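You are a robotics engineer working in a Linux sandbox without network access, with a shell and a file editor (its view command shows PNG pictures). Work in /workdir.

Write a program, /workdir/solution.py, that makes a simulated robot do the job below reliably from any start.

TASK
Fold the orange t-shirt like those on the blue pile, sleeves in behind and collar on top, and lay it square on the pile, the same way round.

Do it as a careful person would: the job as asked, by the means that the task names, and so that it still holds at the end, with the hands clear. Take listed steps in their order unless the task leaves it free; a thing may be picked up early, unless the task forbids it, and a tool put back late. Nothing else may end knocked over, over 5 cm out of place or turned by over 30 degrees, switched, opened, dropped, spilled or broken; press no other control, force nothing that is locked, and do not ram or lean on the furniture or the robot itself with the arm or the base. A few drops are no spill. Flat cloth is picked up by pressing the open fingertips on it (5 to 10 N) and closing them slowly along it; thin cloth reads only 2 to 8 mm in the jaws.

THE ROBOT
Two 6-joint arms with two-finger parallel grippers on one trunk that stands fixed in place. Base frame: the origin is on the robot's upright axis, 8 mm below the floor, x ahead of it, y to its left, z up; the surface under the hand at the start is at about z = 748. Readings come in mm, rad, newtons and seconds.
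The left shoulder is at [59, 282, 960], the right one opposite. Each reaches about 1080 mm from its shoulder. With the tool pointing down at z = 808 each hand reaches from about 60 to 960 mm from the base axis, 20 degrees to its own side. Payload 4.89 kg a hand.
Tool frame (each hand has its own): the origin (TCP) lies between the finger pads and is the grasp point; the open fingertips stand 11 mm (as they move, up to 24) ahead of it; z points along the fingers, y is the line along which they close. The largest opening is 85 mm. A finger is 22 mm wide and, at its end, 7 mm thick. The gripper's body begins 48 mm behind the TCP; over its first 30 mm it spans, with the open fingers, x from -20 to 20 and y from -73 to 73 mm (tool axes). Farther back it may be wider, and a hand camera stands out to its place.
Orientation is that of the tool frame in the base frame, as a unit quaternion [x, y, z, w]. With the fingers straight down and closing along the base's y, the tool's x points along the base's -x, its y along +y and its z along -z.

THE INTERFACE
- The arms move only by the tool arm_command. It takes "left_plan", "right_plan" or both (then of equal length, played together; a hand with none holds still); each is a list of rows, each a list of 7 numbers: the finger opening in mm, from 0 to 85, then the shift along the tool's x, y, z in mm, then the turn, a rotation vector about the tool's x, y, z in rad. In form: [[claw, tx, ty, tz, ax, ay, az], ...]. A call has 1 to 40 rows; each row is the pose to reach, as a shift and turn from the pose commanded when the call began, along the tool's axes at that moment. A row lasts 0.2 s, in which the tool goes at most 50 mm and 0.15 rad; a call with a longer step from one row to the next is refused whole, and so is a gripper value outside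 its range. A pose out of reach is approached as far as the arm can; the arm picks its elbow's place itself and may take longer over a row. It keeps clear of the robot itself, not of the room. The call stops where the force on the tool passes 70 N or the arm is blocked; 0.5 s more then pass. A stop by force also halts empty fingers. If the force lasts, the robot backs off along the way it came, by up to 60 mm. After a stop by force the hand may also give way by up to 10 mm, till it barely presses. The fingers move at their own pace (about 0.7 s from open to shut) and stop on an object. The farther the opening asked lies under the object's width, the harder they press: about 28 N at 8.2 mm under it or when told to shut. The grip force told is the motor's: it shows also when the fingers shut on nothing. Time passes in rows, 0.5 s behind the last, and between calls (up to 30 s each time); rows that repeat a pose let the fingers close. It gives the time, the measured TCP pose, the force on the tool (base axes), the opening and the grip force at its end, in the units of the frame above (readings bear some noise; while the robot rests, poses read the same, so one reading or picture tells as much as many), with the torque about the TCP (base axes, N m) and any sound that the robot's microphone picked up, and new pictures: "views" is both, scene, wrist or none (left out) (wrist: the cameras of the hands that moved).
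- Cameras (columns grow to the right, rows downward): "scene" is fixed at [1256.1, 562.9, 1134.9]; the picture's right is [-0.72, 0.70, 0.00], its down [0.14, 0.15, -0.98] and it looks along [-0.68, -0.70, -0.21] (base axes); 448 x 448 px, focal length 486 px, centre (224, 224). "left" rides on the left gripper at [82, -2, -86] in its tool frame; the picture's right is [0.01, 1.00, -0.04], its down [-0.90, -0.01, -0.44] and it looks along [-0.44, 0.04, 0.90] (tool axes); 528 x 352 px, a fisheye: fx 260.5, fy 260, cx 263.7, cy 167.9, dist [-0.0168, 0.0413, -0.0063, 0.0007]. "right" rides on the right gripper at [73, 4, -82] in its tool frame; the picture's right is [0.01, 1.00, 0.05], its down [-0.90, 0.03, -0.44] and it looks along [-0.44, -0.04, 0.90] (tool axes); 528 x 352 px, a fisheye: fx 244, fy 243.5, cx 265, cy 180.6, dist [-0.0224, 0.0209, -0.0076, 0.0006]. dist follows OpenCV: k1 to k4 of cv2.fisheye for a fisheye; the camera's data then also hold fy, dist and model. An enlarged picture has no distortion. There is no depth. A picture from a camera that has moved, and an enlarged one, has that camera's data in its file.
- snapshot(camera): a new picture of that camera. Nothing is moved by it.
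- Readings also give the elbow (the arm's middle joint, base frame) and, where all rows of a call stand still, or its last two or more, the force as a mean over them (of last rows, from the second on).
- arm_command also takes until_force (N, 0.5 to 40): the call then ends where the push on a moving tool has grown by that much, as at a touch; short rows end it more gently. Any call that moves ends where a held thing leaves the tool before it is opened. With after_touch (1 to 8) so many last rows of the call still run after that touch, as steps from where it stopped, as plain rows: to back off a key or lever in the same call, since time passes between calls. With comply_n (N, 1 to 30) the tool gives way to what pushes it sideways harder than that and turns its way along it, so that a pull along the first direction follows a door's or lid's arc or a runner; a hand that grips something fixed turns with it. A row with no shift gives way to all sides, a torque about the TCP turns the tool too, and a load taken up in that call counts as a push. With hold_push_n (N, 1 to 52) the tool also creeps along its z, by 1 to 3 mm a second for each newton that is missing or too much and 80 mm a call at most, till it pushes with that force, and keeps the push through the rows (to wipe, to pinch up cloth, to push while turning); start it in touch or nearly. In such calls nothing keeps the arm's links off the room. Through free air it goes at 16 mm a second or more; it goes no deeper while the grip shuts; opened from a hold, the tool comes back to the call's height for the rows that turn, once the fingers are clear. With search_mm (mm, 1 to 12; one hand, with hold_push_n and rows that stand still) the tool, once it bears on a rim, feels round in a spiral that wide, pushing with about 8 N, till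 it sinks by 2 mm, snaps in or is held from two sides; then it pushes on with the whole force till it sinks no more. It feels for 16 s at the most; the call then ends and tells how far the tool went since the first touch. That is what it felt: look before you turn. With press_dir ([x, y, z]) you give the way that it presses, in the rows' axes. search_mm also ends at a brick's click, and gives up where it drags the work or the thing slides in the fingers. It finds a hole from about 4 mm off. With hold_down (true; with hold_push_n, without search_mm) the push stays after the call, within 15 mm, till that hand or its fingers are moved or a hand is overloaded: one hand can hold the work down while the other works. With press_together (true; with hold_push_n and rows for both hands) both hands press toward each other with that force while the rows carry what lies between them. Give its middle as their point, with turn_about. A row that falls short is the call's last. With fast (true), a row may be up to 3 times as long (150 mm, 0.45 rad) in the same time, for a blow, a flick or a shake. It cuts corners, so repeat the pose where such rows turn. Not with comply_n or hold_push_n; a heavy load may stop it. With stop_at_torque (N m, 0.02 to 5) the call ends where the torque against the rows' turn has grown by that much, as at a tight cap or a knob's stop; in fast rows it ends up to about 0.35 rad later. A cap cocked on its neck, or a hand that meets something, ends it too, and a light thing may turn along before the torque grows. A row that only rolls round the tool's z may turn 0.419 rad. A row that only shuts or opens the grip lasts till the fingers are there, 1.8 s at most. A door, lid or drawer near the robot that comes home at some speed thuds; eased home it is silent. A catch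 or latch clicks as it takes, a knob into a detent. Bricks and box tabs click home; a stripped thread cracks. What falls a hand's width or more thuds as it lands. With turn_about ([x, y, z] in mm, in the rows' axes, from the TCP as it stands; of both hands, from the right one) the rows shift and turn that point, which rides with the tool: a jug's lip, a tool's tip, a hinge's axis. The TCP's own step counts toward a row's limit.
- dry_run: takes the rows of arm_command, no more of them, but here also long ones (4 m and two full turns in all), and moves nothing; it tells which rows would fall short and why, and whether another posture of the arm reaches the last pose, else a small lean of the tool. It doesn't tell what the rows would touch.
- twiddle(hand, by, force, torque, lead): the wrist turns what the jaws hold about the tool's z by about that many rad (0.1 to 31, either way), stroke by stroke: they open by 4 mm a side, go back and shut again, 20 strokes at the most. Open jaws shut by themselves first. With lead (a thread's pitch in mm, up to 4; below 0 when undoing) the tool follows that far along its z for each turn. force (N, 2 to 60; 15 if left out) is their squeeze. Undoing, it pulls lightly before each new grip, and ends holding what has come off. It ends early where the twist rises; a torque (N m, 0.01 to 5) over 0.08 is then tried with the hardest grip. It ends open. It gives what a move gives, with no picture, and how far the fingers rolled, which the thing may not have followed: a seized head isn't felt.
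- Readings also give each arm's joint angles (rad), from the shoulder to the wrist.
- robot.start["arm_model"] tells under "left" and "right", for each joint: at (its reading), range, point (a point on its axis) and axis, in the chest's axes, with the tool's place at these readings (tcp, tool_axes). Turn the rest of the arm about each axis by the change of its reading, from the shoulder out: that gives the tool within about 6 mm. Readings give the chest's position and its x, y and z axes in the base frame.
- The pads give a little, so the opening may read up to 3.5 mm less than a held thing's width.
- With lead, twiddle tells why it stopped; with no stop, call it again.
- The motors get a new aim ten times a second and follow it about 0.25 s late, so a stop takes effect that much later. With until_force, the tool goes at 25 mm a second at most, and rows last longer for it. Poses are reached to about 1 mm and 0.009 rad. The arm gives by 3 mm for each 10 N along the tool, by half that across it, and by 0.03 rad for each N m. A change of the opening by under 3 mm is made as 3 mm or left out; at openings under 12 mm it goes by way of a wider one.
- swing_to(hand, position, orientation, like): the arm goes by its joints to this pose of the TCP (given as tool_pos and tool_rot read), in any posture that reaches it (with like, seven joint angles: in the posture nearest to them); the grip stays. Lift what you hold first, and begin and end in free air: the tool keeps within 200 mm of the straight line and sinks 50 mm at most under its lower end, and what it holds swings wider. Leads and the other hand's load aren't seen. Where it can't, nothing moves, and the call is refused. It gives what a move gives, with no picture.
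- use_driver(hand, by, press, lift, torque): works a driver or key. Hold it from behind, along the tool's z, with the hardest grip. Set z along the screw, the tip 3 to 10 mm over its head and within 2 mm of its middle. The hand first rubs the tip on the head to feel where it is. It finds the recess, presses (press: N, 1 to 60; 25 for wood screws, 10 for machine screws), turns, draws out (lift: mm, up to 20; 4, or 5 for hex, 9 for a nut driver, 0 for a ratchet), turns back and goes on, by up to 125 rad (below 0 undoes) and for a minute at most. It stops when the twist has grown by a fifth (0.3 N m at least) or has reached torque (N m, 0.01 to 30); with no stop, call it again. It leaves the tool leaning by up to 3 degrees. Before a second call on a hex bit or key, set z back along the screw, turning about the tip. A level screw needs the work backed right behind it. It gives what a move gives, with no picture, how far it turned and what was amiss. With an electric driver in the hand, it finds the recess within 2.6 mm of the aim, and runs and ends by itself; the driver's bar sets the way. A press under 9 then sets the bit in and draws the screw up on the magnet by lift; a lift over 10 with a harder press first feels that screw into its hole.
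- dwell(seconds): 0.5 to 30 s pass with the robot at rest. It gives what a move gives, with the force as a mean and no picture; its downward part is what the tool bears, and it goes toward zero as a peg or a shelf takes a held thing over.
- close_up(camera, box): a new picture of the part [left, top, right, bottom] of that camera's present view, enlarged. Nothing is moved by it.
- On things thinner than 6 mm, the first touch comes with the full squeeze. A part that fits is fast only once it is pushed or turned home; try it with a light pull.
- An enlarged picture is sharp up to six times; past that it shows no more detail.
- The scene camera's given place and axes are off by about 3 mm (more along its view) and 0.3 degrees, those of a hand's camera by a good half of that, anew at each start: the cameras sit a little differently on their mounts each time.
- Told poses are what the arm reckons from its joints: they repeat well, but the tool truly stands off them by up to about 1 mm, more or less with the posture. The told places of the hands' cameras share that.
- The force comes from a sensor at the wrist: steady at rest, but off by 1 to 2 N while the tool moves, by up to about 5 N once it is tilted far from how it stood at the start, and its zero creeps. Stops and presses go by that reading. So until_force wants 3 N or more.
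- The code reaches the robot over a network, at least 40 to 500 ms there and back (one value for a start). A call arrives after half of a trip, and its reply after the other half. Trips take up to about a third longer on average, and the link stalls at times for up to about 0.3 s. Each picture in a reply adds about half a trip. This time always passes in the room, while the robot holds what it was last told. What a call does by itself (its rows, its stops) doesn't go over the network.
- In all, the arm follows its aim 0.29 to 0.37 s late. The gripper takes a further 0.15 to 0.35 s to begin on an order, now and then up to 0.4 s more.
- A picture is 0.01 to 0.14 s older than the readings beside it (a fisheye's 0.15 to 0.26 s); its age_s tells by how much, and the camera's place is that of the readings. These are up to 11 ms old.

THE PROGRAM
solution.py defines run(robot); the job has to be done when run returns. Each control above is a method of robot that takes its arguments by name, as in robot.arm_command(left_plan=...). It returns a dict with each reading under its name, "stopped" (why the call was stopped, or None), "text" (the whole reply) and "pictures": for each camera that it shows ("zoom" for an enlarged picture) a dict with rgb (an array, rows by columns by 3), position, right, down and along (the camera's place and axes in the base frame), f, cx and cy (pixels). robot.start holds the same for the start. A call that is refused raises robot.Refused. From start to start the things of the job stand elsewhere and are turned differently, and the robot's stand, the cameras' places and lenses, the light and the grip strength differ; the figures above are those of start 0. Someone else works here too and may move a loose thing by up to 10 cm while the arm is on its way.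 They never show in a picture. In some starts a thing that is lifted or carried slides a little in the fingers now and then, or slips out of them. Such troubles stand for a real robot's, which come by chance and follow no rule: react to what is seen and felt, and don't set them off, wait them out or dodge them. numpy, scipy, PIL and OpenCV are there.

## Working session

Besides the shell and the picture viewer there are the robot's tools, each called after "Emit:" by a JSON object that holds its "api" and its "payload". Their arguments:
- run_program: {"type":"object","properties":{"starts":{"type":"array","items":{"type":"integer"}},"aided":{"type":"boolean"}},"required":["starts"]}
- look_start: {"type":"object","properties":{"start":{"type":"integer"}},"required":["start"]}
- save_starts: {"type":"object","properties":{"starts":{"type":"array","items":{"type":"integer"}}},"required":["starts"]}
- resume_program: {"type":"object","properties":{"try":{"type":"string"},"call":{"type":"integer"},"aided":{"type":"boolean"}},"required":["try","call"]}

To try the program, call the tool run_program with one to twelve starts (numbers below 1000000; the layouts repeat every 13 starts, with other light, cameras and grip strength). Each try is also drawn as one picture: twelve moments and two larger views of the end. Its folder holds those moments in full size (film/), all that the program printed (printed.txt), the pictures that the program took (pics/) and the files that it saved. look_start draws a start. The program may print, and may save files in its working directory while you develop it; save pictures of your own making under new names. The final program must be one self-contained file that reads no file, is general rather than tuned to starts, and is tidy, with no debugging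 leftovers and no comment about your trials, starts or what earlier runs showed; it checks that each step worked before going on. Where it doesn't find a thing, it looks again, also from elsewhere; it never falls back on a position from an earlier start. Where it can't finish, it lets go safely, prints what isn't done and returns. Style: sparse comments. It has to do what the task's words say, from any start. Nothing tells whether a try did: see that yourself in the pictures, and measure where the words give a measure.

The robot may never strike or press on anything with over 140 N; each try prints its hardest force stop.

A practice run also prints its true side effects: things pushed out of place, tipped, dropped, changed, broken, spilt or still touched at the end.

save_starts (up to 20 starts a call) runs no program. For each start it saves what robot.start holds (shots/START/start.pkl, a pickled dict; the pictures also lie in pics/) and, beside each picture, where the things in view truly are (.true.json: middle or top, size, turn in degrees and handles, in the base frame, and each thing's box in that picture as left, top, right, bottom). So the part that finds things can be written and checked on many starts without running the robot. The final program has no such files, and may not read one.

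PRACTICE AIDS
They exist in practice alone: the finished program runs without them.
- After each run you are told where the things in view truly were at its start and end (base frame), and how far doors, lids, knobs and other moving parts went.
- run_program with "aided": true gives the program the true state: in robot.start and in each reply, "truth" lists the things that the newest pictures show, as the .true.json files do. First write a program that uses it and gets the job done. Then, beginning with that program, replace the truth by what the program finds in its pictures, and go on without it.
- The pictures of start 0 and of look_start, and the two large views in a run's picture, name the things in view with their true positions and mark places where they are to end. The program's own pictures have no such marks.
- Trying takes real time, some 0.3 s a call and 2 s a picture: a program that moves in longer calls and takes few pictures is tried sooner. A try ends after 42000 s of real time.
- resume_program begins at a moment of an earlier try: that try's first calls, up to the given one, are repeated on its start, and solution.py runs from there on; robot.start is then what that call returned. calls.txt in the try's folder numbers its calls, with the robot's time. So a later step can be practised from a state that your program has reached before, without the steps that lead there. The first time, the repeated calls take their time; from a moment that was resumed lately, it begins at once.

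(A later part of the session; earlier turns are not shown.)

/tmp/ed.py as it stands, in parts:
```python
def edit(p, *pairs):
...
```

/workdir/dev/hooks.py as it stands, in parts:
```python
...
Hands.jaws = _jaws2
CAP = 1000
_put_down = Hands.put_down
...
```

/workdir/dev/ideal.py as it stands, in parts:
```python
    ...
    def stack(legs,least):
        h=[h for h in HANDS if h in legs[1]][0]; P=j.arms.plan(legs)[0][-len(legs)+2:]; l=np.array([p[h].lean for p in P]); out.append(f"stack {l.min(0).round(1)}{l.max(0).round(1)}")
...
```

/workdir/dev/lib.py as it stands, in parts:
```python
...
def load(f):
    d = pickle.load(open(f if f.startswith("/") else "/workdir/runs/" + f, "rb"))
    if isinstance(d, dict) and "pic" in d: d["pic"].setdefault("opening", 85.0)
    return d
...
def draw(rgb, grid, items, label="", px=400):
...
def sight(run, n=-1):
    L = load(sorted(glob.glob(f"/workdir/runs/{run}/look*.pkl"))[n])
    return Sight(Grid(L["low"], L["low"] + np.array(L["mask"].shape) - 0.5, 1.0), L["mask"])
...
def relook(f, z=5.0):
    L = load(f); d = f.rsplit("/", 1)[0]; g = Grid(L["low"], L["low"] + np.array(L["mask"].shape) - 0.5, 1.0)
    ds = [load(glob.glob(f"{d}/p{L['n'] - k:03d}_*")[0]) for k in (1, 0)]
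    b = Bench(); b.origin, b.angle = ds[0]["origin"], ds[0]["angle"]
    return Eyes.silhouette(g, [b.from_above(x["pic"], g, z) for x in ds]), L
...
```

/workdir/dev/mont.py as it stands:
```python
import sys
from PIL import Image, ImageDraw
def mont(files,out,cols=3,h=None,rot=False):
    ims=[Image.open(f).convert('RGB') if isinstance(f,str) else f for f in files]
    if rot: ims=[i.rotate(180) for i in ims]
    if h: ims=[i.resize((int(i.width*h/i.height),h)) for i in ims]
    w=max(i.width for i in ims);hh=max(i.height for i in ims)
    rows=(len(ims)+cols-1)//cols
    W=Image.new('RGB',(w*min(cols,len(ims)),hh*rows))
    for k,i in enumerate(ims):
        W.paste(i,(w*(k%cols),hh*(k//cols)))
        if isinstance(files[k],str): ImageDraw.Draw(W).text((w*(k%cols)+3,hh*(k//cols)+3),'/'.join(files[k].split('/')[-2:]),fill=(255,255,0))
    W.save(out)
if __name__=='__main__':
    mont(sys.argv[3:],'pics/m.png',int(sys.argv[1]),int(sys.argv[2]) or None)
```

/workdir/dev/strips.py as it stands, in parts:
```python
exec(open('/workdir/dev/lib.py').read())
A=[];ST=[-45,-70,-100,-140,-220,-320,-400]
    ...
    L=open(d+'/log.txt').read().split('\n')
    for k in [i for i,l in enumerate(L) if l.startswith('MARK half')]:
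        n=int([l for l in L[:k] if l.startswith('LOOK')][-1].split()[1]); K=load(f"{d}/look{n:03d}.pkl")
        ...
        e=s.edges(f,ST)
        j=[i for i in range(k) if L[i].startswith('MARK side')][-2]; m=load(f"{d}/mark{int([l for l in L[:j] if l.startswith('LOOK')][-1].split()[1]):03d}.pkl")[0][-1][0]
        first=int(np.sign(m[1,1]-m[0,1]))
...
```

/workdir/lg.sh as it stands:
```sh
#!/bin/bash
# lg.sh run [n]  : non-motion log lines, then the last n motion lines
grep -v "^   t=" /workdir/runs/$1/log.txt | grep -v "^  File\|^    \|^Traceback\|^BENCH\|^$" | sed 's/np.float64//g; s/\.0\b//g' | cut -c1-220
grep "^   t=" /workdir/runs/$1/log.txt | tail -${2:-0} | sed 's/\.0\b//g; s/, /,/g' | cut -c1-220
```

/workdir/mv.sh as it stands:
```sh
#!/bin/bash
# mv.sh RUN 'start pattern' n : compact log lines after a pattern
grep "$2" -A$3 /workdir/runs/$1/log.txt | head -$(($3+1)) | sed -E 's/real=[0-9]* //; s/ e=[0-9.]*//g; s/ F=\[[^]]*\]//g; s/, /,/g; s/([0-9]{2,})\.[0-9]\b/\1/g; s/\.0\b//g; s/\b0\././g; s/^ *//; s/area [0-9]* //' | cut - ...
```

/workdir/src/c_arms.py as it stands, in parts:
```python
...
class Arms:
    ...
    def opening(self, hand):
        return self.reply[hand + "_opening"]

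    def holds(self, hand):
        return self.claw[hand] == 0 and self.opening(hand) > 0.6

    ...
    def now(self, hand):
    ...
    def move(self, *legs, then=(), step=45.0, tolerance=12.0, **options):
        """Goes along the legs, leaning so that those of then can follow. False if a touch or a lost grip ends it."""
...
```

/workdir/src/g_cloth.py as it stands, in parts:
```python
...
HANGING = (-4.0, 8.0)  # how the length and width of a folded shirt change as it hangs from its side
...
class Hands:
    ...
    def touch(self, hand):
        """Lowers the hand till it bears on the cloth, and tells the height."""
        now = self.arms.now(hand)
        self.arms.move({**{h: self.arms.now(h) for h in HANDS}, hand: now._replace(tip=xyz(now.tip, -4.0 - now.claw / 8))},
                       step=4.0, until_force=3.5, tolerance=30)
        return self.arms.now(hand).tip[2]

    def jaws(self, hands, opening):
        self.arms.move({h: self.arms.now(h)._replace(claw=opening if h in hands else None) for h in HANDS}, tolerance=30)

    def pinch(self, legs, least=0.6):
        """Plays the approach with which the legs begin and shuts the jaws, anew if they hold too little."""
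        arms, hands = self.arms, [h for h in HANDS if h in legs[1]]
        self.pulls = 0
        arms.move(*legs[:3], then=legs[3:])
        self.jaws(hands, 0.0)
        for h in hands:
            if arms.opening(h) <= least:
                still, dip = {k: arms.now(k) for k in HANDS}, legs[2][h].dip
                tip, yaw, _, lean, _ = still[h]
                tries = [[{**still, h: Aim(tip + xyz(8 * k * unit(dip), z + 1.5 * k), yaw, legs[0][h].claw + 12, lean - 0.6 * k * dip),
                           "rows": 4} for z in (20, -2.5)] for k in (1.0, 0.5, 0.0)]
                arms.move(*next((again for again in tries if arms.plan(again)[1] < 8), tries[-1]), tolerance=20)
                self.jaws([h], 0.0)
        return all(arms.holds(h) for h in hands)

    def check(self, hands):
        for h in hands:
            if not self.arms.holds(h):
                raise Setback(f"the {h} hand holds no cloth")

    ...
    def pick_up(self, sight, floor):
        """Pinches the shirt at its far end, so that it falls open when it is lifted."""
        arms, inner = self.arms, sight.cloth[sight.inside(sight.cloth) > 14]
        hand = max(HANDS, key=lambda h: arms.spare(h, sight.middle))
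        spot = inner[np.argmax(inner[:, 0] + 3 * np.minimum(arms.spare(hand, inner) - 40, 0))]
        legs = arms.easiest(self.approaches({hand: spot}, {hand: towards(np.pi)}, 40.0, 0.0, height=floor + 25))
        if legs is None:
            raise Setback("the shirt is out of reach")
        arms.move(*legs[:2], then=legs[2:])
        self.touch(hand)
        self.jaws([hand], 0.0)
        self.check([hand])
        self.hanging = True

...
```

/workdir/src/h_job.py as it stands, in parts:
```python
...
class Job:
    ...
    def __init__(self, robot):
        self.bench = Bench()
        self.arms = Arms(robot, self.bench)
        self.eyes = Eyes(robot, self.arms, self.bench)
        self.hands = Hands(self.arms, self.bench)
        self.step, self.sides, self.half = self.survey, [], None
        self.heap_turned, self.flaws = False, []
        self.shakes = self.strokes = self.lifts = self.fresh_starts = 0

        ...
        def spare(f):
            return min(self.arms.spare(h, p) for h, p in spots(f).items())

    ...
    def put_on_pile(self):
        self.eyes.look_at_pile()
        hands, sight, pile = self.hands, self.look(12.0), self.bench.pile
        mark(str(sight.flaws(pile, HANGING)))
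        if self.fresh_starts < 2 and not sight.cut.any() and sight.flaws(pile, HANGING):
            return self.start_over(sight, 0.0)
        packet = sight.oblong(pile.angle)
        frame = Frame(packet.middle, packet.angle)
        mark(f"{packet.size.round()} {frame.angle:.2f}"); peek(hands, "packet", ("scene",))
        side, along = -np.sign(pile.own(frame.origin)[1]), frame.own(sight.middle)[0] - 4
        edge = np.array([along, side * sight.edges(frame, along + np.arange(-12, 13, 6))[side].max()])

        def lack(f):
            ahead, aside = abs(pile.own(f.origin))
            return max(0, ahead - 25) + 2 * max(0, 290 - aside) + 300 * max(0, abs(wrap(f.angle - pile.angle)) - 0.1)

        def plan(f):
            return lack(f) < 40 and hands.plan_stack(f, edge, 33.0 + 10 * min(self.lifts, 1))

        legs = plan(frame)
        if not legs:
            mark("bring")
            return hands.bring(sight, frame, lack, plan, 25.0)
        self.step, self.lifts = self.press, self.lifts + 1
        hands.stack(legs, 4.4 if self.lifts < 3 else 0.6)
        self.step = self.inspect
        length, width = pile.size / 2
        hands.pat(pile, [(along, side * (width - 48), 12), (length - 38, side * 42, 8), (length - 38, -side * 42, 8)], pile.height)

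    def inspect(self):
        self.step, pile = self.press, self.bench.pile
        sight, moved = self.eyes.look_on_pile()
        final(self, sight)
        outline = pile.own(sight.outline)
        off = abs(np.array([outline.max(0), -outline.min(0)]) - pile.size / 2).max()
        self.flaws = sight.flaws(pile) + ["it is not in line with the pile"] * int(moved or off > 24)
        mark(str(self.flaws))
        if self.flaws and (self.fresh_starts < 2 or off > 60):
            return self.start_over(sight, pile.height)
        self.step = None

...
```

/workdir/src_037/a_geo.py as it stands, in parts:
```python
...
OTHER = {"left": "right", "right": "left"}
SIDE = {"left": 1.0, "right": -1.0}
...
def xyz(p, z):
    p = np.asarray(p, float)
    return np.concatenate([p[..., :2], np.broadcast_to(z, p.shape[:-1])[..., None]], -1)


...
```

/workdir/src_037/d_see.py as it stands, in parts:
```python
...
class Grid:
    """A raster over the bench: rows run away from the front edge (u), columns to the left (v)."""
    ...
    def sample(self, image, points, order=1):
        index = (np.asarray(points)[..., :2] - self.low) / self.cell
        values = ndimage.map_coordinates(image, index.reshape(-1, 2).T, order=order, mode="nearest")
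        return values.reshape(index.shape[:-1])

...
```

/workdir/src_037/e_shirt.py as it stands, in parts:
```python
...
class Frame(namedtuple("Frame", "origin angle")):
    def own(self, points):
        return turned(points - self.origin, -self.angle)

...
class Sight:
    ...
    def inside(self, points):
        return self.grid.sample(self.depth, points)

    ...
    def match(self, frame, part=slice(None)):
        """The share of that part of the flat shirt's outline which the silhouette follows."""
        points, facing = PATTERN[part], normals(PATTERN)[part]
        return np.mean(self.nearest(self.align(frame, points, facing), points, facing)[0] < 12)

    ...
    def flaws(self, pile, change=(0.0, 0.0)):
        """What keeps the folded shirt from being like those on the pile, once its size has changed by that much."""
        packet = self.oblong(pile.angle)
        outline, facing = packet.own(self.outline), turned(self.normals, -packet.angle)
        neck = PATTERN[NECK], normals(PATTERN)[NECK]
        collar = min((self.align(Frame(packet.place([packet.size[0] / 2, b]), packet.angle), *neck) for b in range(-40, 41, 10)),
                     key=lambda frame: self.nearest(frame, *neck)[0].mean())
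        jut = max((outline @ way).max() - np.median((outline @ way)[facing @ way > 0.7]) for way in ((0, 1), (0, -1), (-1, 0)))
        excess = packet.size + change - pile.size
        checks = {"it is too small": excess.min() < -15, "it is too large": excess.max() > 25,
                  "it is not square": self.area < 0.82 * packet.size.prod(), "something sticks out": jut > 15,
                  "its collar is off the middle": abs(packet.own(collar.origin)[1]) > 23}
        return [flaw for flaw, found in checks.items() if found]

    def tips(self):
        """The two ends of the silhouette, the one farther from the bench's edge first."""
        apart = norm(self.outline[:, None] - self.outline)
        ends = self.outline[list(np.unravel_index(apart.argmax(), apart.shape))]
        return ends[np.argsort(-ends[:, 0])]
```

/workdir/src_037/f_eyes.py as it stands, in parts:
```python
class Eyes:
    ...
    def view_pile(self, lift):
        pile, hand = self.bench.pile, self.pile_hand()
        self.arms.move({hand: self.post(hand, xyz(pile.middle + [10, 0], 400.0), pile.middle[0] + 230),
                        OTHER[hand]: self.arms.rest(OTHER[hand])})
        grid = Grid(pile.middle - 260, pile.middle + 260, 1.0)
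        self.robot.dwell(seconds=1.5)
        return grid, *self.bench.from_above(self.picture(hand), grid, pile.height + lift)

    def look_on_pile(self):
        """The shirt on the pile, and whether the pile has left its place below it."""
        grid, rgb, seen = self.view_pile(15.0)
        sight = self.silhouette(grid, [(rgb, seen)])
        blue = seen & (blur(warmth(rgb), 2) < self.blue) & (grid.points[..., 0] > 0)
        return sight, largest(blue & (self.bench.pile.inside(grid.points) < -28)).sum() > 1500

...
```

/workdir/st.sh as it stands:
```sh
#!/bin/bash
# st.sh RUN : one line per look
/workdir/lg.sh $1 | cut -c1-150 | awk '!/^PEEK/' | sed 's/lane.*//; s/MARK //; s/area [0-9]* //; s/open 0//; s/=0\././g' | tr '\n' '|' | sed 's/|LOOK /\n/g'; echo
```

```bash
cd /workdir; python3 - <<'E'
import glob,re
for f in sorted(glob.glob('runs/03[2-7]*/log.txt')):
    last='';cur={}
    for l in open(f):
        if l.startswith('MARK') and l.split()[1] in('hold','side','half'): last=l[5:].strip()
        m=re.findall(r'([lr]): \[\S+, \S+, (\S+)\].*? o=(\S+)',l); t=re.match(r' *t=(\d+)',l)
        for h,z,o in m:
            if 0.25<float(o)<1.45: cur.setdefault(h,[t[1],last]).append(f'{o}@{float(z):.0f}')
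            elif h in cur: print(f[5:-8],h,*cur.pop(h),'->',o)
E
```

```text
032_start0 l 268 side 0.4@0 -> 25.5
036_start119 r 193 side 1.3@0 1.3@103 1.3@16 -> 26.5
036_start123 r 348 side 0.3@0 -> 38.7
036_start124 r 257 side 1.2@0 1.2@104 1.2@24 -> 26.4
036_start128 l 229 side 1.1@0 1.1@102 1.1@24 -> 25.9
036_start129 l 239 side 1.3@105 1.3@16 -> 26.5
037_start130 r 443 half 0.8@50 0.8@330 0.8@180 0.8@15 -> 40.0
037_start134 l 474 hold 1 1.3@12 -> 26.5
037_start137 r 405 half 0.8@46 0.8@330 0.8@234 0.8@15 -> 40.0
```

```bash
cd /workdir/dev; python3 - <<'E'
from ed import edit
edit('c_arms.py',('self.opening(hand) > 0.6','self.opening(hand) > 1.0'))
edit('g_cloth.py',('def pinch(self, legs, least=0.6)','def pinch(self, legs, least=1.0)'),
('''        """Pinches the shirt at its far end, so that it falls open when it is lifted."""
        arms, inner = self.arms, sight.cloth[sight.inside(sight.cloth) > 14]''','''        """Pinches the shirt at a far corner, so that it falls open when it is lifted."""
        arms, inner = self.arms, sight.cloth[sight.inside(sight.cloth) > 26]'''),
('''inner[:, 0] + 3 * np.minimum(arms.spare(hand, inner) - 40, 0))]''','''inner @ [1, 0.6 * SIDE[OTHER[hand]]] + 3 * np.minimum(arms.spare(hand, inner) - 40, 0))]'''),
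('''        self.touch(hand)
        self.jaws([hand], 0.0)
        self.check([hand])
        self.hanging = True''','''        height = self.touch(hand) - 2.0
        arms.move({hand: arms.now(hand)._replace(tip=xyz(spot, height))}, tolerance=30)
        self.jaws([hand], 0.0)
        self.check([hand])
        self.hanging = True'''))
edit('e_shirt.py',
('''"""What keeps the folded shirt from being like those on the pile, once its size has changed by that much."""''',
 '''"""What keeps the folded shirt from being like those on the pile, and by how many mm, once its size has changed."""'''),
(('''        checks = {"it is too small"''','''    def tips(self)'''),'''        checks = {"it is too small": -excess.min() - 15, "it is too large": excess.max() - 25,
                  "it is not square": 200 * (0.82 - self.area / packet.size.prod()), "something sticks out": jut - 15,
                  "its collar is off the middle": abs(packet.own(collar.origin)[1]) - 22}
        return {flaw: by for flaw, by in checks.items() if by > 0}

'''))
edit('f_eyes.py',('self.view_pile(15.0)','self.view_pile(18.0)'))
edit('h_job.py',('4.4 if self.lifts < 3 else 0.6','4.4 if self.lifts < 3 else 1.0'),
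('self.heap_turned, self.flaws = False, []','self.heap_turned, self.flaws = False, {}'),
('''not sight.cut.any() and sight.flaws(pile, HANGING):''','''not sight.cut.any() and sum(sight.flaws(pile, HANGING).values()) > 2:'''),
('''        self.flaws = sight.flaws(pile) + ["it is not in line with the pile"] * int(moved or off > 24)
''','''        self.flaws = sight.flaws(pile)
        if moved or off > 24:
            self.flaws["it is not in line with the pile"] = 20 if moved else off - 24
'''),
('''        if self.flaws and (self.fresh_starts < 2 or off > 60):''','''        if sum(self.flaws.values()) > 4 and (self.fresh_starts < 2 or off > 60):'''))
E
cd ..; timeout 400 python3 dev/ideal.py 2>&1 | cut -c1-160 | sed 's/.*half/half/'; sed -i 's/^CAP = 1000/CAP = 800/' dev/hooks.py; ./mk.sh; rm -rf src_041; cp -r src src_041
```

```text
half 288 pat 1h[-195.   -8.]-4 stack [-0. -0.][0.  0.2] pat 14
half 288 pat 1h[-189.  -63.]0 stack [ 0.1 -0.3][0.1 0.1] pat 11
half 213 pat stack [ 0.3 -0. ][0.3 0.3] pat 7
half 168 pat stack [ 0. -0.][ 0. -0.] pat 8
half 168 pat 1h[-167.  -31.]0 stack [-0. -0.][0.  0.2] pat 11
half 168 pat stack [-0. -0.][0.  0.3] pat 7
half 168 pat stack [-0.1 -0.2][0.  0.2] pat 11
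half 168 pat stack [ 0. -0.][ 0. -0.] pat 7
half 168 pat stack [ 0. -0.][ 0. -0.] pat 8
half 213 pat 1h[-149.  -40.]0 stack [ 0.1 -0.3][0.1 0.2] pat 11
half 273 pat 1h[-155.  -16.]0 stack [-0. -0.][0.  0.2] pat 10
half 168 pat stack [ 0. -0.][0.  0.3] pat 6
half 258 pat 1h[-186.  -81.]-2 stack [ 0. -0.][0.  0.2] pat 11
1671 solution.py
```

Emit:
{"api": "run_program", "payload": {"starts": [143,157,145,146,147,148,149,150,152,153,154,155], "aided": true}}

```text
start 143: the program ran to its end; ended at 492 s after 177 calls; force stops 0; side effects: none; picture: runs/041_start143/film.png
truly, at the start (base frame, mm): orange t-shirt middle [906.0, -282.0, 774.0], its own corners (two of the hem, then the upper outer ends) [[920.0, -295.0, 749.0], [911.0, -229.0, 749.0], [904.0, -187.0, 753.0], [938.0, -375.0, 749.0]], the middle of its top edge [950.0, -176.0, 749.0], 24% lying open; shade ring middle [767.0, 145.0, 757.0], turned 34.0 degrees; enamel shade middle [840.0, 265.0, 761.0], turned -52.0 degrees; shade ring middle [874.0, 114.0, 757.0], turned -17.0 degrees; enamel shade middle [890.0, 436.0, 761.0], turned -10.0 degrees; shade ring middle [999.0, 124.0, 757.0], turned -46.0 degrees; folded blue t-shirt middle [751.0, -605.0, 779.0], turned -101.0 degrees
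truly, at the end (base frame, mm): orange t-shirt middle [741.0, -603.0, 803.0], its own corners (two of the hem, then the upper outer ends) [[804.0, -614.0, 796.0], [812.0, -660.0, 792.0], [717.0, -696.0, 806.0], [766.0, -602.0, 796.0]], the middle of its top edge [850.0, -626.0, 791.0], 27% lying open
FINAL far/left [ 1. 11.] near/right [0. 6.] size [222. 191.] turn 4 top 36
Done: the folded shirt lies square on the pile.

start 157: the program ran to its end; ended at 813 s after 288 calls; force stops 0; side effects: none; picture: runs/041_start157/film.png
truly, at the start (base frame, mm): orange t-shirt middle [824.0, -247.0, 760.0], its own corners (two of the hem, then the upper outer ends) [[830.0, -265.0, 736.0], [852.0, -202.0, 736.0], [864.0, -162.0, 740.0], [811.0, -345.0, 736.0]], the middle of its top edge [910.0, -172.0, 736.0], 24% lying open; folded blue t-shirt middle [591.0, -539.0, 766.0], turned -130.0 degrees; folded blue t-shirt middle [594.0, -552.0, 745.0], turned -133.0 degrees
truly, at the end (base frame, mm): orange t-shirt middle [863.0, -263.0, 744.0], its own corners (two of the hem, then the upper outer ends) [[753.0, -434.0, 736.0], [812.0, -450.0, 736.0], [767.0, -178.0, 740.0], [776.0, -157.0, 745.0]], the middle of its top edge [979.0, -83.0, 740.0], 56% lying open; folded blue t-shirt middle [591.0, -539.0, 766.0], turned -130.0 degrees; folded blue t-shirt middle [594.0, -552.0, 745.0], turned -133.0 degrees; shade ring middle [1046.0, 10.0, 744.0], turned 12.0 degrees
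FINAL far/left [ 3. 32.] near/right [ 4. 22.] size [223. 234.] turn 3 top 42
The fold is not neat enough; opening the shirt again.
EXC RuntimeError dev time cap ['run:1536', '_put_down2:1668']

start 145: the program ran to its end; ended at 421 s after 158 calls; force stops 0; side effects: none; picture: runs/041_start145/film.png
truly, at the start (base frame, mm): orange t-shirt middle [771.0, 229.0, 768.0], its own corners (two of the hem, then the upper outer ends) [[789.0, 233.0, 744.0], [730.0, 263.0, 744.0], [692.0, 282.0, 748.0], [866.0, 203.0, 743.0]], the middle of its top edge [708.0, 326.0, 744.0], 24% lying open; shade ring middle [575.0, 554.0, 751.0], turned 86.0 degrees; shade ring middle [449.0, 487.0, 751.0], turned 21.0 degrees; shade ring middle [629.0, 621.0, 751.0], turned 16.0 degrees; enamel shade middle [468.0, 665.0, 756.0], turned 78.0 degrees; enamel shade middle [348.0, 791.0, 756.0], turned -4.0 degrees
truly, at the end (base frame, mm): orange t-shirt middle [942.0, -63.0, 798.0], its own corners (two of the hem, then the upper outer ends) [[988.0, 6.0, 804.0], [1014.0, -44.0, 794.0], [995.0, -95.0, 793.0], [925.0, -6.0, 793.0]], the middle of its top edge [1044.0, -5.0, 787.0], 28% lying open; shade ring middle [449.0, 487.0, 751.0], turned 21.0 degrees; shade ring middle [575.0, 554.0, 751.0], turned 86.0 degrees; enamel shade middle [468.0, 665.0, 756.0], turned 78.0 degrees; shade ring middle [629.0, 621.0, 751.0], turned 16.0 degrees
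FINAL far/left [ 4. 10.] near/right [11.  6.] size [230. 193.] turn 5 top 35
Done: the folded shirt lies square on the pile.

start 146: the program ran to its end; ended at 391 s after 158 calls; force stops 0; side effects: none; picture: runs/041_start146/film.png
truly, at the start (base frame, mm): orange t-shirt middle [759.0, 43.0, 773.0], its own corners (two of the hem, then the upper outer ends) [[778.0, 43.0, 748.0], [728.0, 87.0, 748.0], [695.0, 114.0, 752.0], [845.0, -5.0, 748.0]], the middle of its top edge [722.0, 152.0, 748.0], 24% lying open; shade ring middle [565.0, 413.0, 756.0], turned 20.0 degrees; shade ring middle [687.0, 388.0, 756.0], turned -22.0 degrees; folded blue t-shirt middle [845.0, -293.0, 778.0], turned -78.0 degrees; enamel shade middle [648.0, 552.0, 760.0], turned 16.0 degrees; folded blue t-shirt middle [857.0, -299.0, 757.0], turned -81.0 degrees
truly, at the end (base frame, mm): orange t-shirt middle [830.0, -299.0, 802.0], its own corners (two of the hem, then the upper outer ends) [[899.0, -288.0, 798.0], [923.0, -313.0, 798.0], [845.0, -281.0, 798.0], [881.0, -328.0, 807.0]], the middle of its top edge [938.0, -301.0, 790.0], 26% lying open; shade ring middle [565.0, 413.0, 756.0], turned 20.0 degrees; enamel shade middle [648.0, 552.0, 760.0], turned 16.0 degrees; shade ring middle [687.0, 388.0, 756.0], turned -22.0 degrees
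FINAL far/left [-3. -0.] near/right [6. 1.] size [224. 179.] turn -2 top 33
Done: the folded shirt lies square on the pile.

start 147: the program ran to its end; ended at 451 s after 171 calls; force stops 0; side effects: none; picture: runs/041_start147/film.png
truly, at the start (base frame, mm): orange t-shirt middle [850.0, -173.0, 771.0], its own corners (two of the hem, then the upper outer ends) [[869.0, -177.0, 747.0], [829.0, -124.0, 747.0], [803.0, -90.0, 751.0], [924.0, -239.0, 746.0]], the middle of its top edge [838.0, -58.0, 747.0], 24% lying open; folded blue t-shirt middle [742.0, -498.0, 777.0], turned -95.0 degrees; folded blue t-shirt middle [752.0, -506.0, 755.0], turned -97.0 degrees; shade ring middle [703.0, 231.0, 754.0], turned 40.0 degrees; shade ring middle [776.0, 200.0, 754.0], turned -41.0 degrees; enamel shade middle [780.0, 347.0, 758.0], turned 40.0 degrees; shade ring middle [888.0, 196.0, 754.0], turned -14.0 degrees
truly, at the end (base frame, mm): orange t-shirt middle [728.0, -501.0, 800.0], its own corners (two of the hem, then the upper outer ends) [[813.0, -487.0, 796.0], [796.0, -530.0, 800.0], [782.0, -462.0, 811.0], [700.0, -463.0, 800.0]], the middle of its top edge [842.0, -512.0, 789.0], 26% lying open
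FINAL far/left [ 9. -4.] near/right [4. 5.] size [232. 185.] turn -1 top 36
Done: the folded shirt lies square on the pile.

start 148: the program ran to its end; ended at 408 s after 158 calls; force stops 0; side effects: none; picture: runs/041_start148/film.png
truly, at the start (base frame, mm): orange t-shirt middle [846.0, -219.0, 767.0], its own corners (two of the hem, then the upper outer ends) [[856.0, -235.0, 742.0], [865.0, -169.0, 743.0], [870.0, -127.0, 747.0], [853.0, -317.0, 742.0]], the middle of its top edge [917.0, -128.0, 743.0], 24% lying open; folded blue t-shirt middle [679.0, -598.0, 772.0], turned -103.0 degrees; folded blue t-shirt middle [688.0, -608.0, 751.0], turned -106.0 degrees; shade ring middle [749.0, 100.0, 750.0], turned -4.0 degrees
truly, at the end (base frame, mm): orange t-shirt middle [664.0, -602.0, 796.0], its own corners (two of the hem, then the upper outer ends) [[754.0, -585.0, 797.0], [741.0, -644.0, 791.0], [660.0, -670.0, 791.0], [707.0, -499.0, 773.0]], the middle of its top edge [761.0, -642.0, 784.0], 27% lying open; folded blue t-shirt middle [679.0, -598.0, 772.0], turned -103.0 degrees
FINAL far/left [ 5. 10.] near/right [ 3. 12.] size [226. 204.] turn -2 top 39
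Done: the folded shirt lies square on the pile.

start 149: the program ran to its end; ended at 365 s after 150 calls; force stops 0; side effects: none; picture: runs/041_start149/film.png
truly, at the start (base frame, mm): orange t-shirt middle [749.0, 13.0, 767.0], its own corners (two of the hem, then the upper outer ends) [[763.0, 0.0, 743.0], [752.0, 66.0, 743.0], [744.0, 107.0, 747.0], [785.0, -79.0, 742.0]], the middle of its top edge [789.0, 120.0, 743.0], 24% lying open; shade ring middle [713.0, 406.0, 750.0], turned 23.0 degrees; shade ring middle [788.0, 353.0, 750.0], turned 18.0 degrees; shade ring middle [863.0, 375.0, 750.0], turned 17.0 degrees; enamel shade middle [790.0, 490.0, 755.0], turned -9.0 degrees; enamel shade middle [777.0, 642.0, 755.0], turned -11.0 degrees; folded blue t-shirt middle [714.0, -375.0, 773.0], turned -98.0 degrees; folded blue t-shirt middle [724.0, -384.0, 751.0], turned -100.0 degrees; light bar middle [964.0, 638.0, 780.0], turned -102.0 degrees
truly, at the end (base frame, mm): orange t-shirt middle [704.0, -376.0, 796.0], its own corners (two of the hem, then the upper outer ends) [[791.0, -365.0, 796.0], [772.0, -420.0, 794.0], [742.0, -364.0, 788.0], [724.0, -287.0, 787.0]], the middle of its top edge [819.0, -396.0, 786.0], 29% lying open; folded blue t-shirt middle [714.0, -375.0, 773.0], turned -98.0 degrees
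FINAL far/left [6. 4.] near/right [ 3. 17.] size [228. 206.] turn 0 top 37
Done: the folded shirt lies square on the pile.

start 150: the program ran to its end; ended at 849 s after 287 calls; force stops 2, the hardest at 92 N; side effects: none; picture: runs/041_start150/film.png
truly, at the start (base frame, mm): orange t-shirt middle [786.0, 75.0, 775.0], its own corners (two of the hem, then the upper outer ends) [[804.0, 70.0, 750.0], [767.0, 125.0, 750.0], [742.0, 160.0, 754.0], [857.0, 7.0, 750.0]], the middle of its top edge [778.0, 190.0, 750.0], 24% lying open; folded blue t-shirt middle [834.0, -314.0, 780.0], turned -82.0 degrees; folded blue t-shirt middle [845.0, -320.0, 759.0], turned -85.0 degrees; shade ring middle [641.0, 442.0, 758.0], turned -38.0 degrees; shade ring middle [721.0, 385.0, 758.0], turned 4.0 degrees; enamel shade middle [697.0, 543.0, 762.0], turned 50.0 degrees; shade ring middle [827.0, 419.0, 758.0], turned 1.0 degrees
truly, at the end (base frame, mm): orange t-shirt middle [878.0, 86.0, 753.0], its own corners (two of the hem, then the upper outer ends) [[649.0, 161.0, 751.0], [659.0, -54.0, 757.0], [980.0, -125.0, 759.0], [994.0, 117.0, 750.0]], the middle of its top edge [1070.0, 117.0, 751.0], 81% lying open; shade ring middle [827.0, 419.0, 758.0], turned 1.0 degrees; shade ring middle [721.0, 385.0, 758.0], turned 4.0 degrees
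Setback: the right hand holds no cloth
Setback: stopped in row 26 (right hand): the force on the tool passed its limit at 87 N (the readings are from after the stop) (hand on the other arm); the commanded pose is now the measured one
Setback: stopped in row 26 (right hand): the force on the tool passed its limit at 92 N (the readings are from after the stop) (hand on the other arm); the commanded pose is now the measured one
EXC RuntimeError dev time cap ['run:1536', '_put_down2:1668']

start 152: the program ran to its end; ended at 802 s after 311 calls; force stops 0; side effects: none; picture: runs/041_start152/film.png
truly, at the start (base frame, mm): orange t-shirt middle [767.0, 367.0, 761.0], its own corners (two of the hem, then the upper outer ends) [[786.0, 367.0, 736.0], [734.0, 408.0, 736.0], [700.0, 434.0, 740.0], [856.0, 323.0, 736.0]], the middle of its top edge [725.0, 474.0, 736.0], 24% lying open; shade ring middle [439.0, 594.0, 744.0], turned -26.0 degrees; shade ring middle [506.0, 643.0, 744.0], turned 59.0 degrees; shade ring middle [564.0, 694.0, 744.0], turned 1.0 degrees; enamel shade middle [376.0, 749.0, 748.0], turned 24.0 degrees
truly, at the end (base frame, mm): orange t-shirt middle [651.0, 431.0, 741.0], its own corners (two of the hem, then the upper outer ends) [[778.0, 222.0, 741.0], [589.0, 244.0, 737.0], [458.0, 491.0, 738.0], [583.0, 451.0, 769.0]], the middle of its top edge [650.0, 652.0, 738.0], 62% lying open; shade ring middle [439.0, 594.0, 744.0], turned -26.0 degrees; shade ring middle [506.0, 643.0, 744.0], turned 59.0 degrees; shade ring middle [564.0, 694.0, 744.0], turned 1.0 degrees; enamel shade middle [376.0, 749.0, 748.0], turned 24.0 degrees; folded blue t-shirt middle [900.0, 48.0, 766.0], turned -58.0 degrees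; folded blue t-shirt middle [913.0, 47.0, 745.0], turned -61.0 degrees
FINAL far/left [-19. 106.] near/right [17.  9.] size [214. 286.] turn 41 top 47
The fold is not neat enough; opening the shirt again.
EXC RuntimeError dev time cap ['run:1536', '_put_down2:1668']

start 153: the program ran to its end; ended at 827 s after 307 calls; force stops 0; side effects: none; picture: runs/041_start153/film.png
truly, at the start (base frame, mm): orange t-shirt middle [835.0, -235.0, 774.0], its own corners (two of the hem, then the upper outer ends) [[853.0, -242.0, 750.0], [819.0, -184.0, 750.0], [797.0, -148.0, 754.0], [902.0, -308.0, 749.0]], the middle of its top edge [834.0, -120.0, 750.0], 24% lying open; shade ring middle [776.0, 228.0, 757.0], turned -3.0 degrees; folded blue t-shirt middle [763.0, -537.0, 780.0], turned -100.0 degrees; folded blue t-shirt middle [772.0, -547.0, 758.0], turned -103.0 degrees
truly, at the end (base frame, mm): orange t-shirt middle [852.0, -321.0, 756.0], its own corners (two of the hem, then the upper outer ends) [[1080.0, -314.0, 768.0], [1059.0, -367.0, 764.0], [737.0, -273.0, 762.0], [748.0, -329.0, 774.0]], the middle of its top edge [660.0, -280.0, 750.0], 51% lying open; folded blue t-shirt middle [763.0, -537.0, 780.0], turned -100.0 degrees; folded blue t-shirt middle [772.0, -547.0, 758.0], turned -103.0 degrees
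FINAL far/left [-18.  93.] near/right [13. -2.] size [201. 263.] turn 29 top 37
The fold is not neat enough; opening the shirt again.
EXC RuntimeError dev time cap ['run:1536', '_put_down2:1668']

start 154: the program ran to its end; ended at 388 s after 158 calls; force stops 0; side effects: none; picture: runs/041_start154/film.png
truly, at the start (base frame, mm): orange t-shirt middle [828.0, -228.0, 756.0], its own corners (two of the hem, then the upper outer ends) [[847.0, -231.0, 731.0], [801.0, -182.0, 732.0], [772.0, -152.0, 736.0], [909.0, -286.0, 731.0]], the middle of its top edge [802.0, -116.0, 732.0], 24% lying open; shade ring middle [672.0, 166.0, 739.0], turned 30.0 degrees; shade ring middle [749.0, 166.0, 739.0], turned 0.0 degrees; folded blue t-shirt middle [739.0, -555.0, 761.0], turned -92.0 degrees; folded blue t-shirt middle [750.0, -563.0, 740.0], turned -95.0 degrees; enamel shade middle [738.0, 314.0, 743.0], turned -4.0 degrees
truly, at the end (base frame, mm): orange t-shirt middle [724.0, -552.0, 786.0], its own corners (two of the hem, then the upper outer ends) [[805.0, -511.0, 782.0], [802.0, -580.0, 784.0], [718.0, -634.0, 782.0], [746.0, -513.0, 788.0]], the middle of its top edge [827.0, -556.0, 773.0], 25% lying open; enamel shade middle [695.0, 473.0, 743.0], turned -17.0 degrees
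FINAL far/left [-9.  7.] near/right [ 6. -2.] size [216. 188.] turn 2 top 38
Done: the folded shirt lies square on the pile.

start 155: the program ran to its end; ended at 447 s after 168 calls; force stops 0; side effects: none; picture: runs/041_start155/film.png
truly, at the start (base frame, mm): orange t-shirt middle [913.0, -241.0, 761.0], its own corners (two of the hem, then the upper outer ends) [[928.0, -253.0, 737.0], [914.0, -187.0, 737.0], [905.0, -146.0, 741.0], [951.0, -332.0, 736.0]], the middle of its top edge [950.0, -132.0, 737.0], 24% lying open; shade ring middle [720.0, 101.0, 744.0], turned -57.0 degrees; shade ring middle [838.0, 65.0, 744.0], turned -21.0 degrees; enamel shade middle [830.0, 182.0, 748.0], turned 2.0 degrees; folded blue t-shirt middle [744.0, -615.0, 767.0], turned -99.0 degrees; folded blue t-shirt middle [754.0, -624.0, 745.0], turned -101.0 degrees; shade ring middle [952.0, 80.0, 744.0], turned -22.0 degrees
truly, at the end (base frame, mm): orange t-shirt middle [731.0, -614.0, 790.0], its own corners (two of the hem, then the upper outer ends) [[810.0, -595.0, 783.0], [809.0, -655.0, 783.0], [750.0, -651.0, 785.0], [751.0, -657.0, 795.0]], the middle of its top edge [849.0, -633.0, 779.0], 27% lying open
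FINAL far/left [5. 3.] near/right [ 5. -1.] size [228. 184.] turn 0 top 37
Done: the folded shirt lies square on the pile.
```

```bash
cd /workdir; python3 dev/stacks.py '041_*' | sed 's/\.0\b//g'; ./st.sh 041_start150 | cut -c1-130
```

```text
143 r pk [224 187] -3d [ 11 452] grip [-10 -80] ln [0.01, 0.27] [0, 0] o [8.4, 8.4, 7.1, 7.6] [ 1 11] [0 6] size [222 191] turn 4 top 36
145 r pk [237 182] -8d [  9 365] grip [-11 -79] ln [0.33, 0.24] [0.3, -0.01] o [6.1, 6.1, 6.1, 6.1] [ 4 10] [11  6] size [230 193] turn 5 top 35
146 r pk [241 174] -2d [ 44 448] grip [-14 -74] ln [0.01, 0.27] [0, 0] o [6.4, 6.4, 6.4, 6.4] [-3 -0] [6 1] size [224 179] turn -2 top 33
147 r pk [235 177] -5d [ 12 299] grip [-10 -76] ln [0.02, 0.27] [0, 0] o [6.5, 6.5, 6.5, 6.5] [ 9 -4] [4 5] size [232 185] turn -1 top 36
148 r pk [234 192] -3d [ 45 385] grip [-12 -84] ln [0.01, 0.27] [0, 0] o [5.9, 5.9, 5.1, 5.1] [ 5 10] [ 3 12] size [226 204] turn -2 top 39
149 r pk [232 194] 2d [ 49 448] grip [ -8 -84] ln [-0.02, 0.27] [-0.01, -0.25] o [6.5, 6.5, 5, 5] [6 4] [ 3 17] size [228 206] turn 0 top 37
152 l pk [236 188] -4d [ -7 322] grip [-10 -81] ln [0.16, 0.26] [0.14, -0.25] o [5.3, 5.3, 3.7, 3.7] [-19 106] [17  9] size [214 286] turn 41 top 47
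153 r pk [222 195] -4d [ 10 283] grip [ -9 -85] ln [0.01, 0.27] [0, 0] o [5.5, 5.5, 3.5, 3.5] [-18  93] [13 -2] size [201 263] turn 29 top 37
154 r pk [228 177] -5d [ 52 390] grip [ -9 -74] ln [0.02, 0.27] [0, 0] o [7.5, 7.5, 7.1, 7.1] [-9  7] [ 6 -2] size [216 188] turn 2 top 38
155 r pk [232 182] -8d [ 46 470] grip [-12 -77] ln [0.03, 0.27] [0, 0] o [7.9, 7.9, 7.2, 7.2] [5 3] [ 5 -1] size [228 184] turn 0 top 37
157 r pk [227 198] 0d [-40 335] grip [ -8 -86] ln [0.14, 0.27] [0.13, -0.45] o [7.1, 7.1, 4.3, 4.3] [ 3 32] [ 4 22] size [223 234] turn 3 top 42
LOOK 12 .24 top 73 |m.18 h.00 s.50 n.17 t=-200
16 .25 top 65 |m.19 h.00 s.50 n.09 t=-254|hold 0|   SETBACK stopped in row 4 (right hand): the held thing left the tool; the comma
20 .3 top 71 |m.20 h.71 s.00 n.00 t=-233|hold 0
24 .77 top 23 |m.59 h.42 s.96 n.13 t=-101|hold -1
28 .96 top 16 |m.84 h.90 s.95 n.15 t=17|hold 1
32 .93 top 26 |m.70 h=1.00 s.92 n.06 t=24|side
36 .73 top 32 |[3,2,-1,-1,-3][(84.5)]|bring|   SETBACK stopped in row 26 (right hand): the force on the tool passed its limit at 8
40 .73 top 32 |[3,2,-1,-1,-4][(85.5)]|bring|   SETBACK stopped in row 26 (right hand): the force on the tool passed its limit at 9
44 .73 top 32 |[3,2,-1,-1,-4][(85.5)]|bring
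48 .73 top 32 |[13,11,8,6,4][(75.5)]|side
52 .43 top 38 |[-14,-14,-26,-41,-34][(99.5),(72.5)]|[-81,-83,-95,-108,-101][(101.5)]
56 .43 top 38 |m.25 h.37 s.10 n.01 t=-140|hold 0
60 .44 top 38 |m.24 h.35 s.15 n.09 t=-142|hold 0
64 .71 top 31 |m.53 h.92 s.50 n.08 t=-92|hold 1
68 .87 top 30 |m.72 h.92 s=1.00 n.55 t=8
72 .89 top 27 |m.66 h.89 s.96 n.27 t=7
76 .78 top 35 |m.48 h.63 s=1.00 n.16 t=-31|hold 1
80 .89 top 31 |m.79 h.89 s=1.00 n.09 t=16|side
84 .7 top 26 |[-5,-6,-8,-9,-20][(107.5)]|bring
88 .71 top 26 |[14,10,-57,-65,-1][(110.5)]|[-58,-60,-128,-137,-81][]
92 .71 top 26 |m.48 h.72 s.78 n.11 t=-47|hold -1|RuntimeError: dev time cap|
```

View /workdir/pics/m.png

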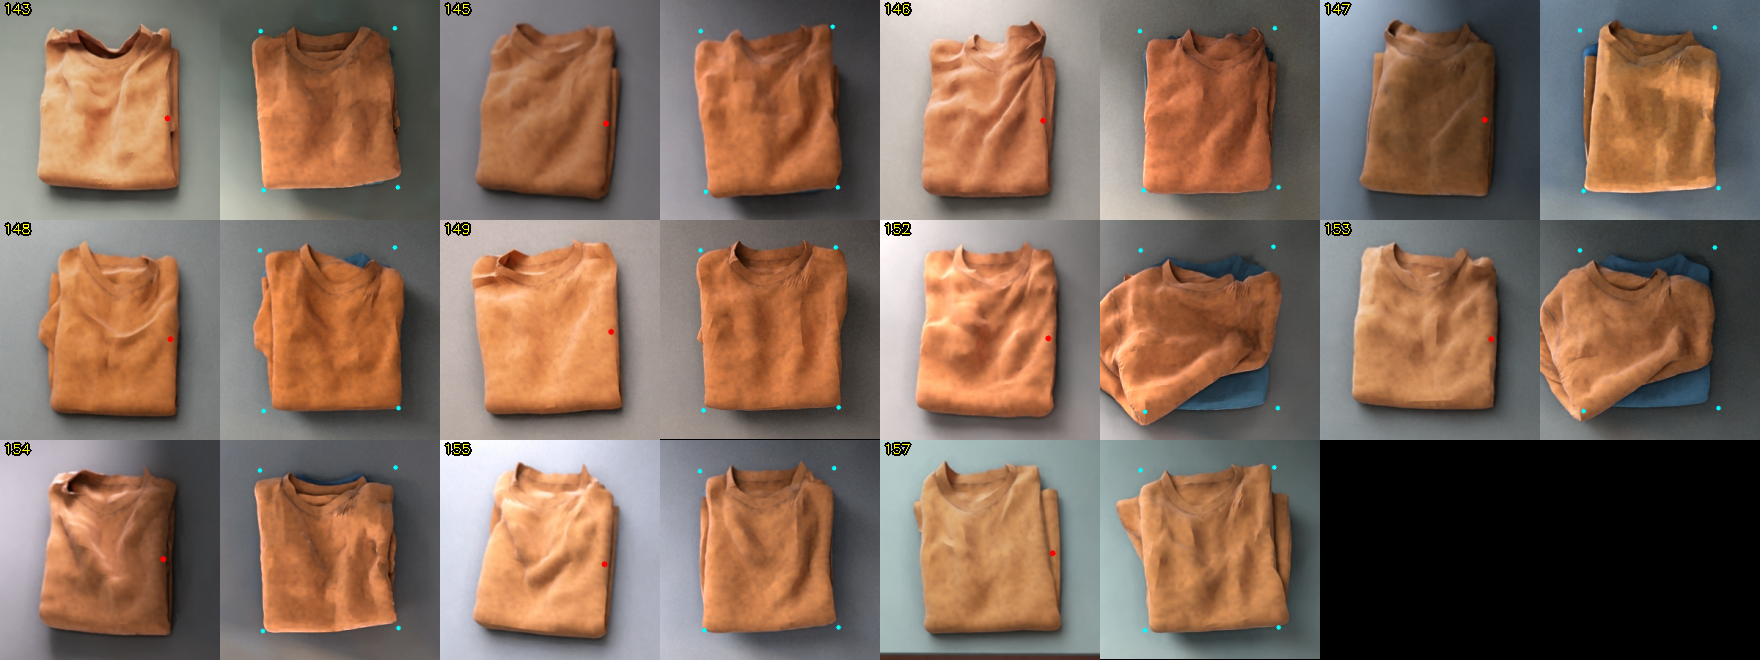

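```bash
cd /workdir; ./mv.sh 041_start150 "LOOK 36 " 7 | tail -5; ./mv.sh 041_start150 "LOOK 44 " 7 | tail -5; python3 - <<'E'
exec(open('/workdir/dev/lib.py').read())
ims=[]
def t(run,n):
    f=f'/workdir/runs/{run}/look{n:03d}.pkl'; s,L=relook(f); g=Grid((-10,s.middle[1]-260),(510,s.middle[1]+260),1.0)
    im=np.stack([s.grid.sample(s.views[1][0][...,c],g.points) for c in range(3)],-1)
    import os; m=f.replace('look','mark'); it=[i for i in load(m)[0] if i[2]>2] if os.path.exists(m) else []
    ims.append(draw(im,g,it+[(L['truth'][2:4],(0,255,255),4)],f'{run[9:]}/{n}',280))
for run in ('041_start148','041_start157'):
    L=open(f'/workdir/runs/{run}/log.txt').read().split('\n'); ks=[i for i,l in enumerate(L) if l in('MARK side','MARK half')][:3]
    for k in ks: t(run,int([l for l in L[:k] if l.startswith('LOOK')][-1].split()[1]))
for n in (32,36,48,52,80,88): t('041_start150',n)
mont(ims,'/workdir/pics/m.png',6)
E
echo $?
```

```text
SETBACK stopped in row 26 (right hand): the force on the tool passed its limit at 87 N (the readings are from after the stop) (h
t=349 n=40 l: [111,-92,238] y=1.32 ln=[-.22,-.18] o=47 r: [69,-115,241] y=1.95 ln=[.62,-.02] o=50 
t=355 n=26 l: [38,147,531] y=.01 ln=[.26,.01] o=47 r: [39,-147,530] y=.01 ln=[.26,-.01] o=50 
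t=357 n=1 l: [38,148,530] y=.00 ln=[.27,.01] o=85 r: [39,-148,530] y=.01 ln=[.27,-0] o=85 
LOOK 40 open .73 top 32 lane -4 [[455,-40,16],[461,-215,9],[112,-240,21],[132,-69,17],[39,-68,2]]
t=395 n=23 l: [374,-12,28] y=2.42 ln=[.27,-.24] o=50 r: [118,-4.5,28] y=.34 ln=[.23,.08] o=50 
t=398 n=10 l: [375,-11,1.3] y=2.42 ln=[.27,-.24] o=50 r: [115,-4.7,28] y=.35 ln=[.22,.08] o=50 
t=401 n=10 l: [375,-11,1.6] y=2.42 ln=[.27,-.24] o=50 r: [115,-5,1.3] y=.35 ln=[.22,.08] o=50 
t=405 n=16 l: [374,162,119] y=2.42 ln=[.14,-.02] o=50 r: [118,170,119] y=.34 ln=[.23,.13] o=50 
t=411 n=24 l: [39,149,529] y=.00 ln=[.27,-0] o=84 r: [40,-149,529] y=.00 ln=[.27,0] o=85 
0
```

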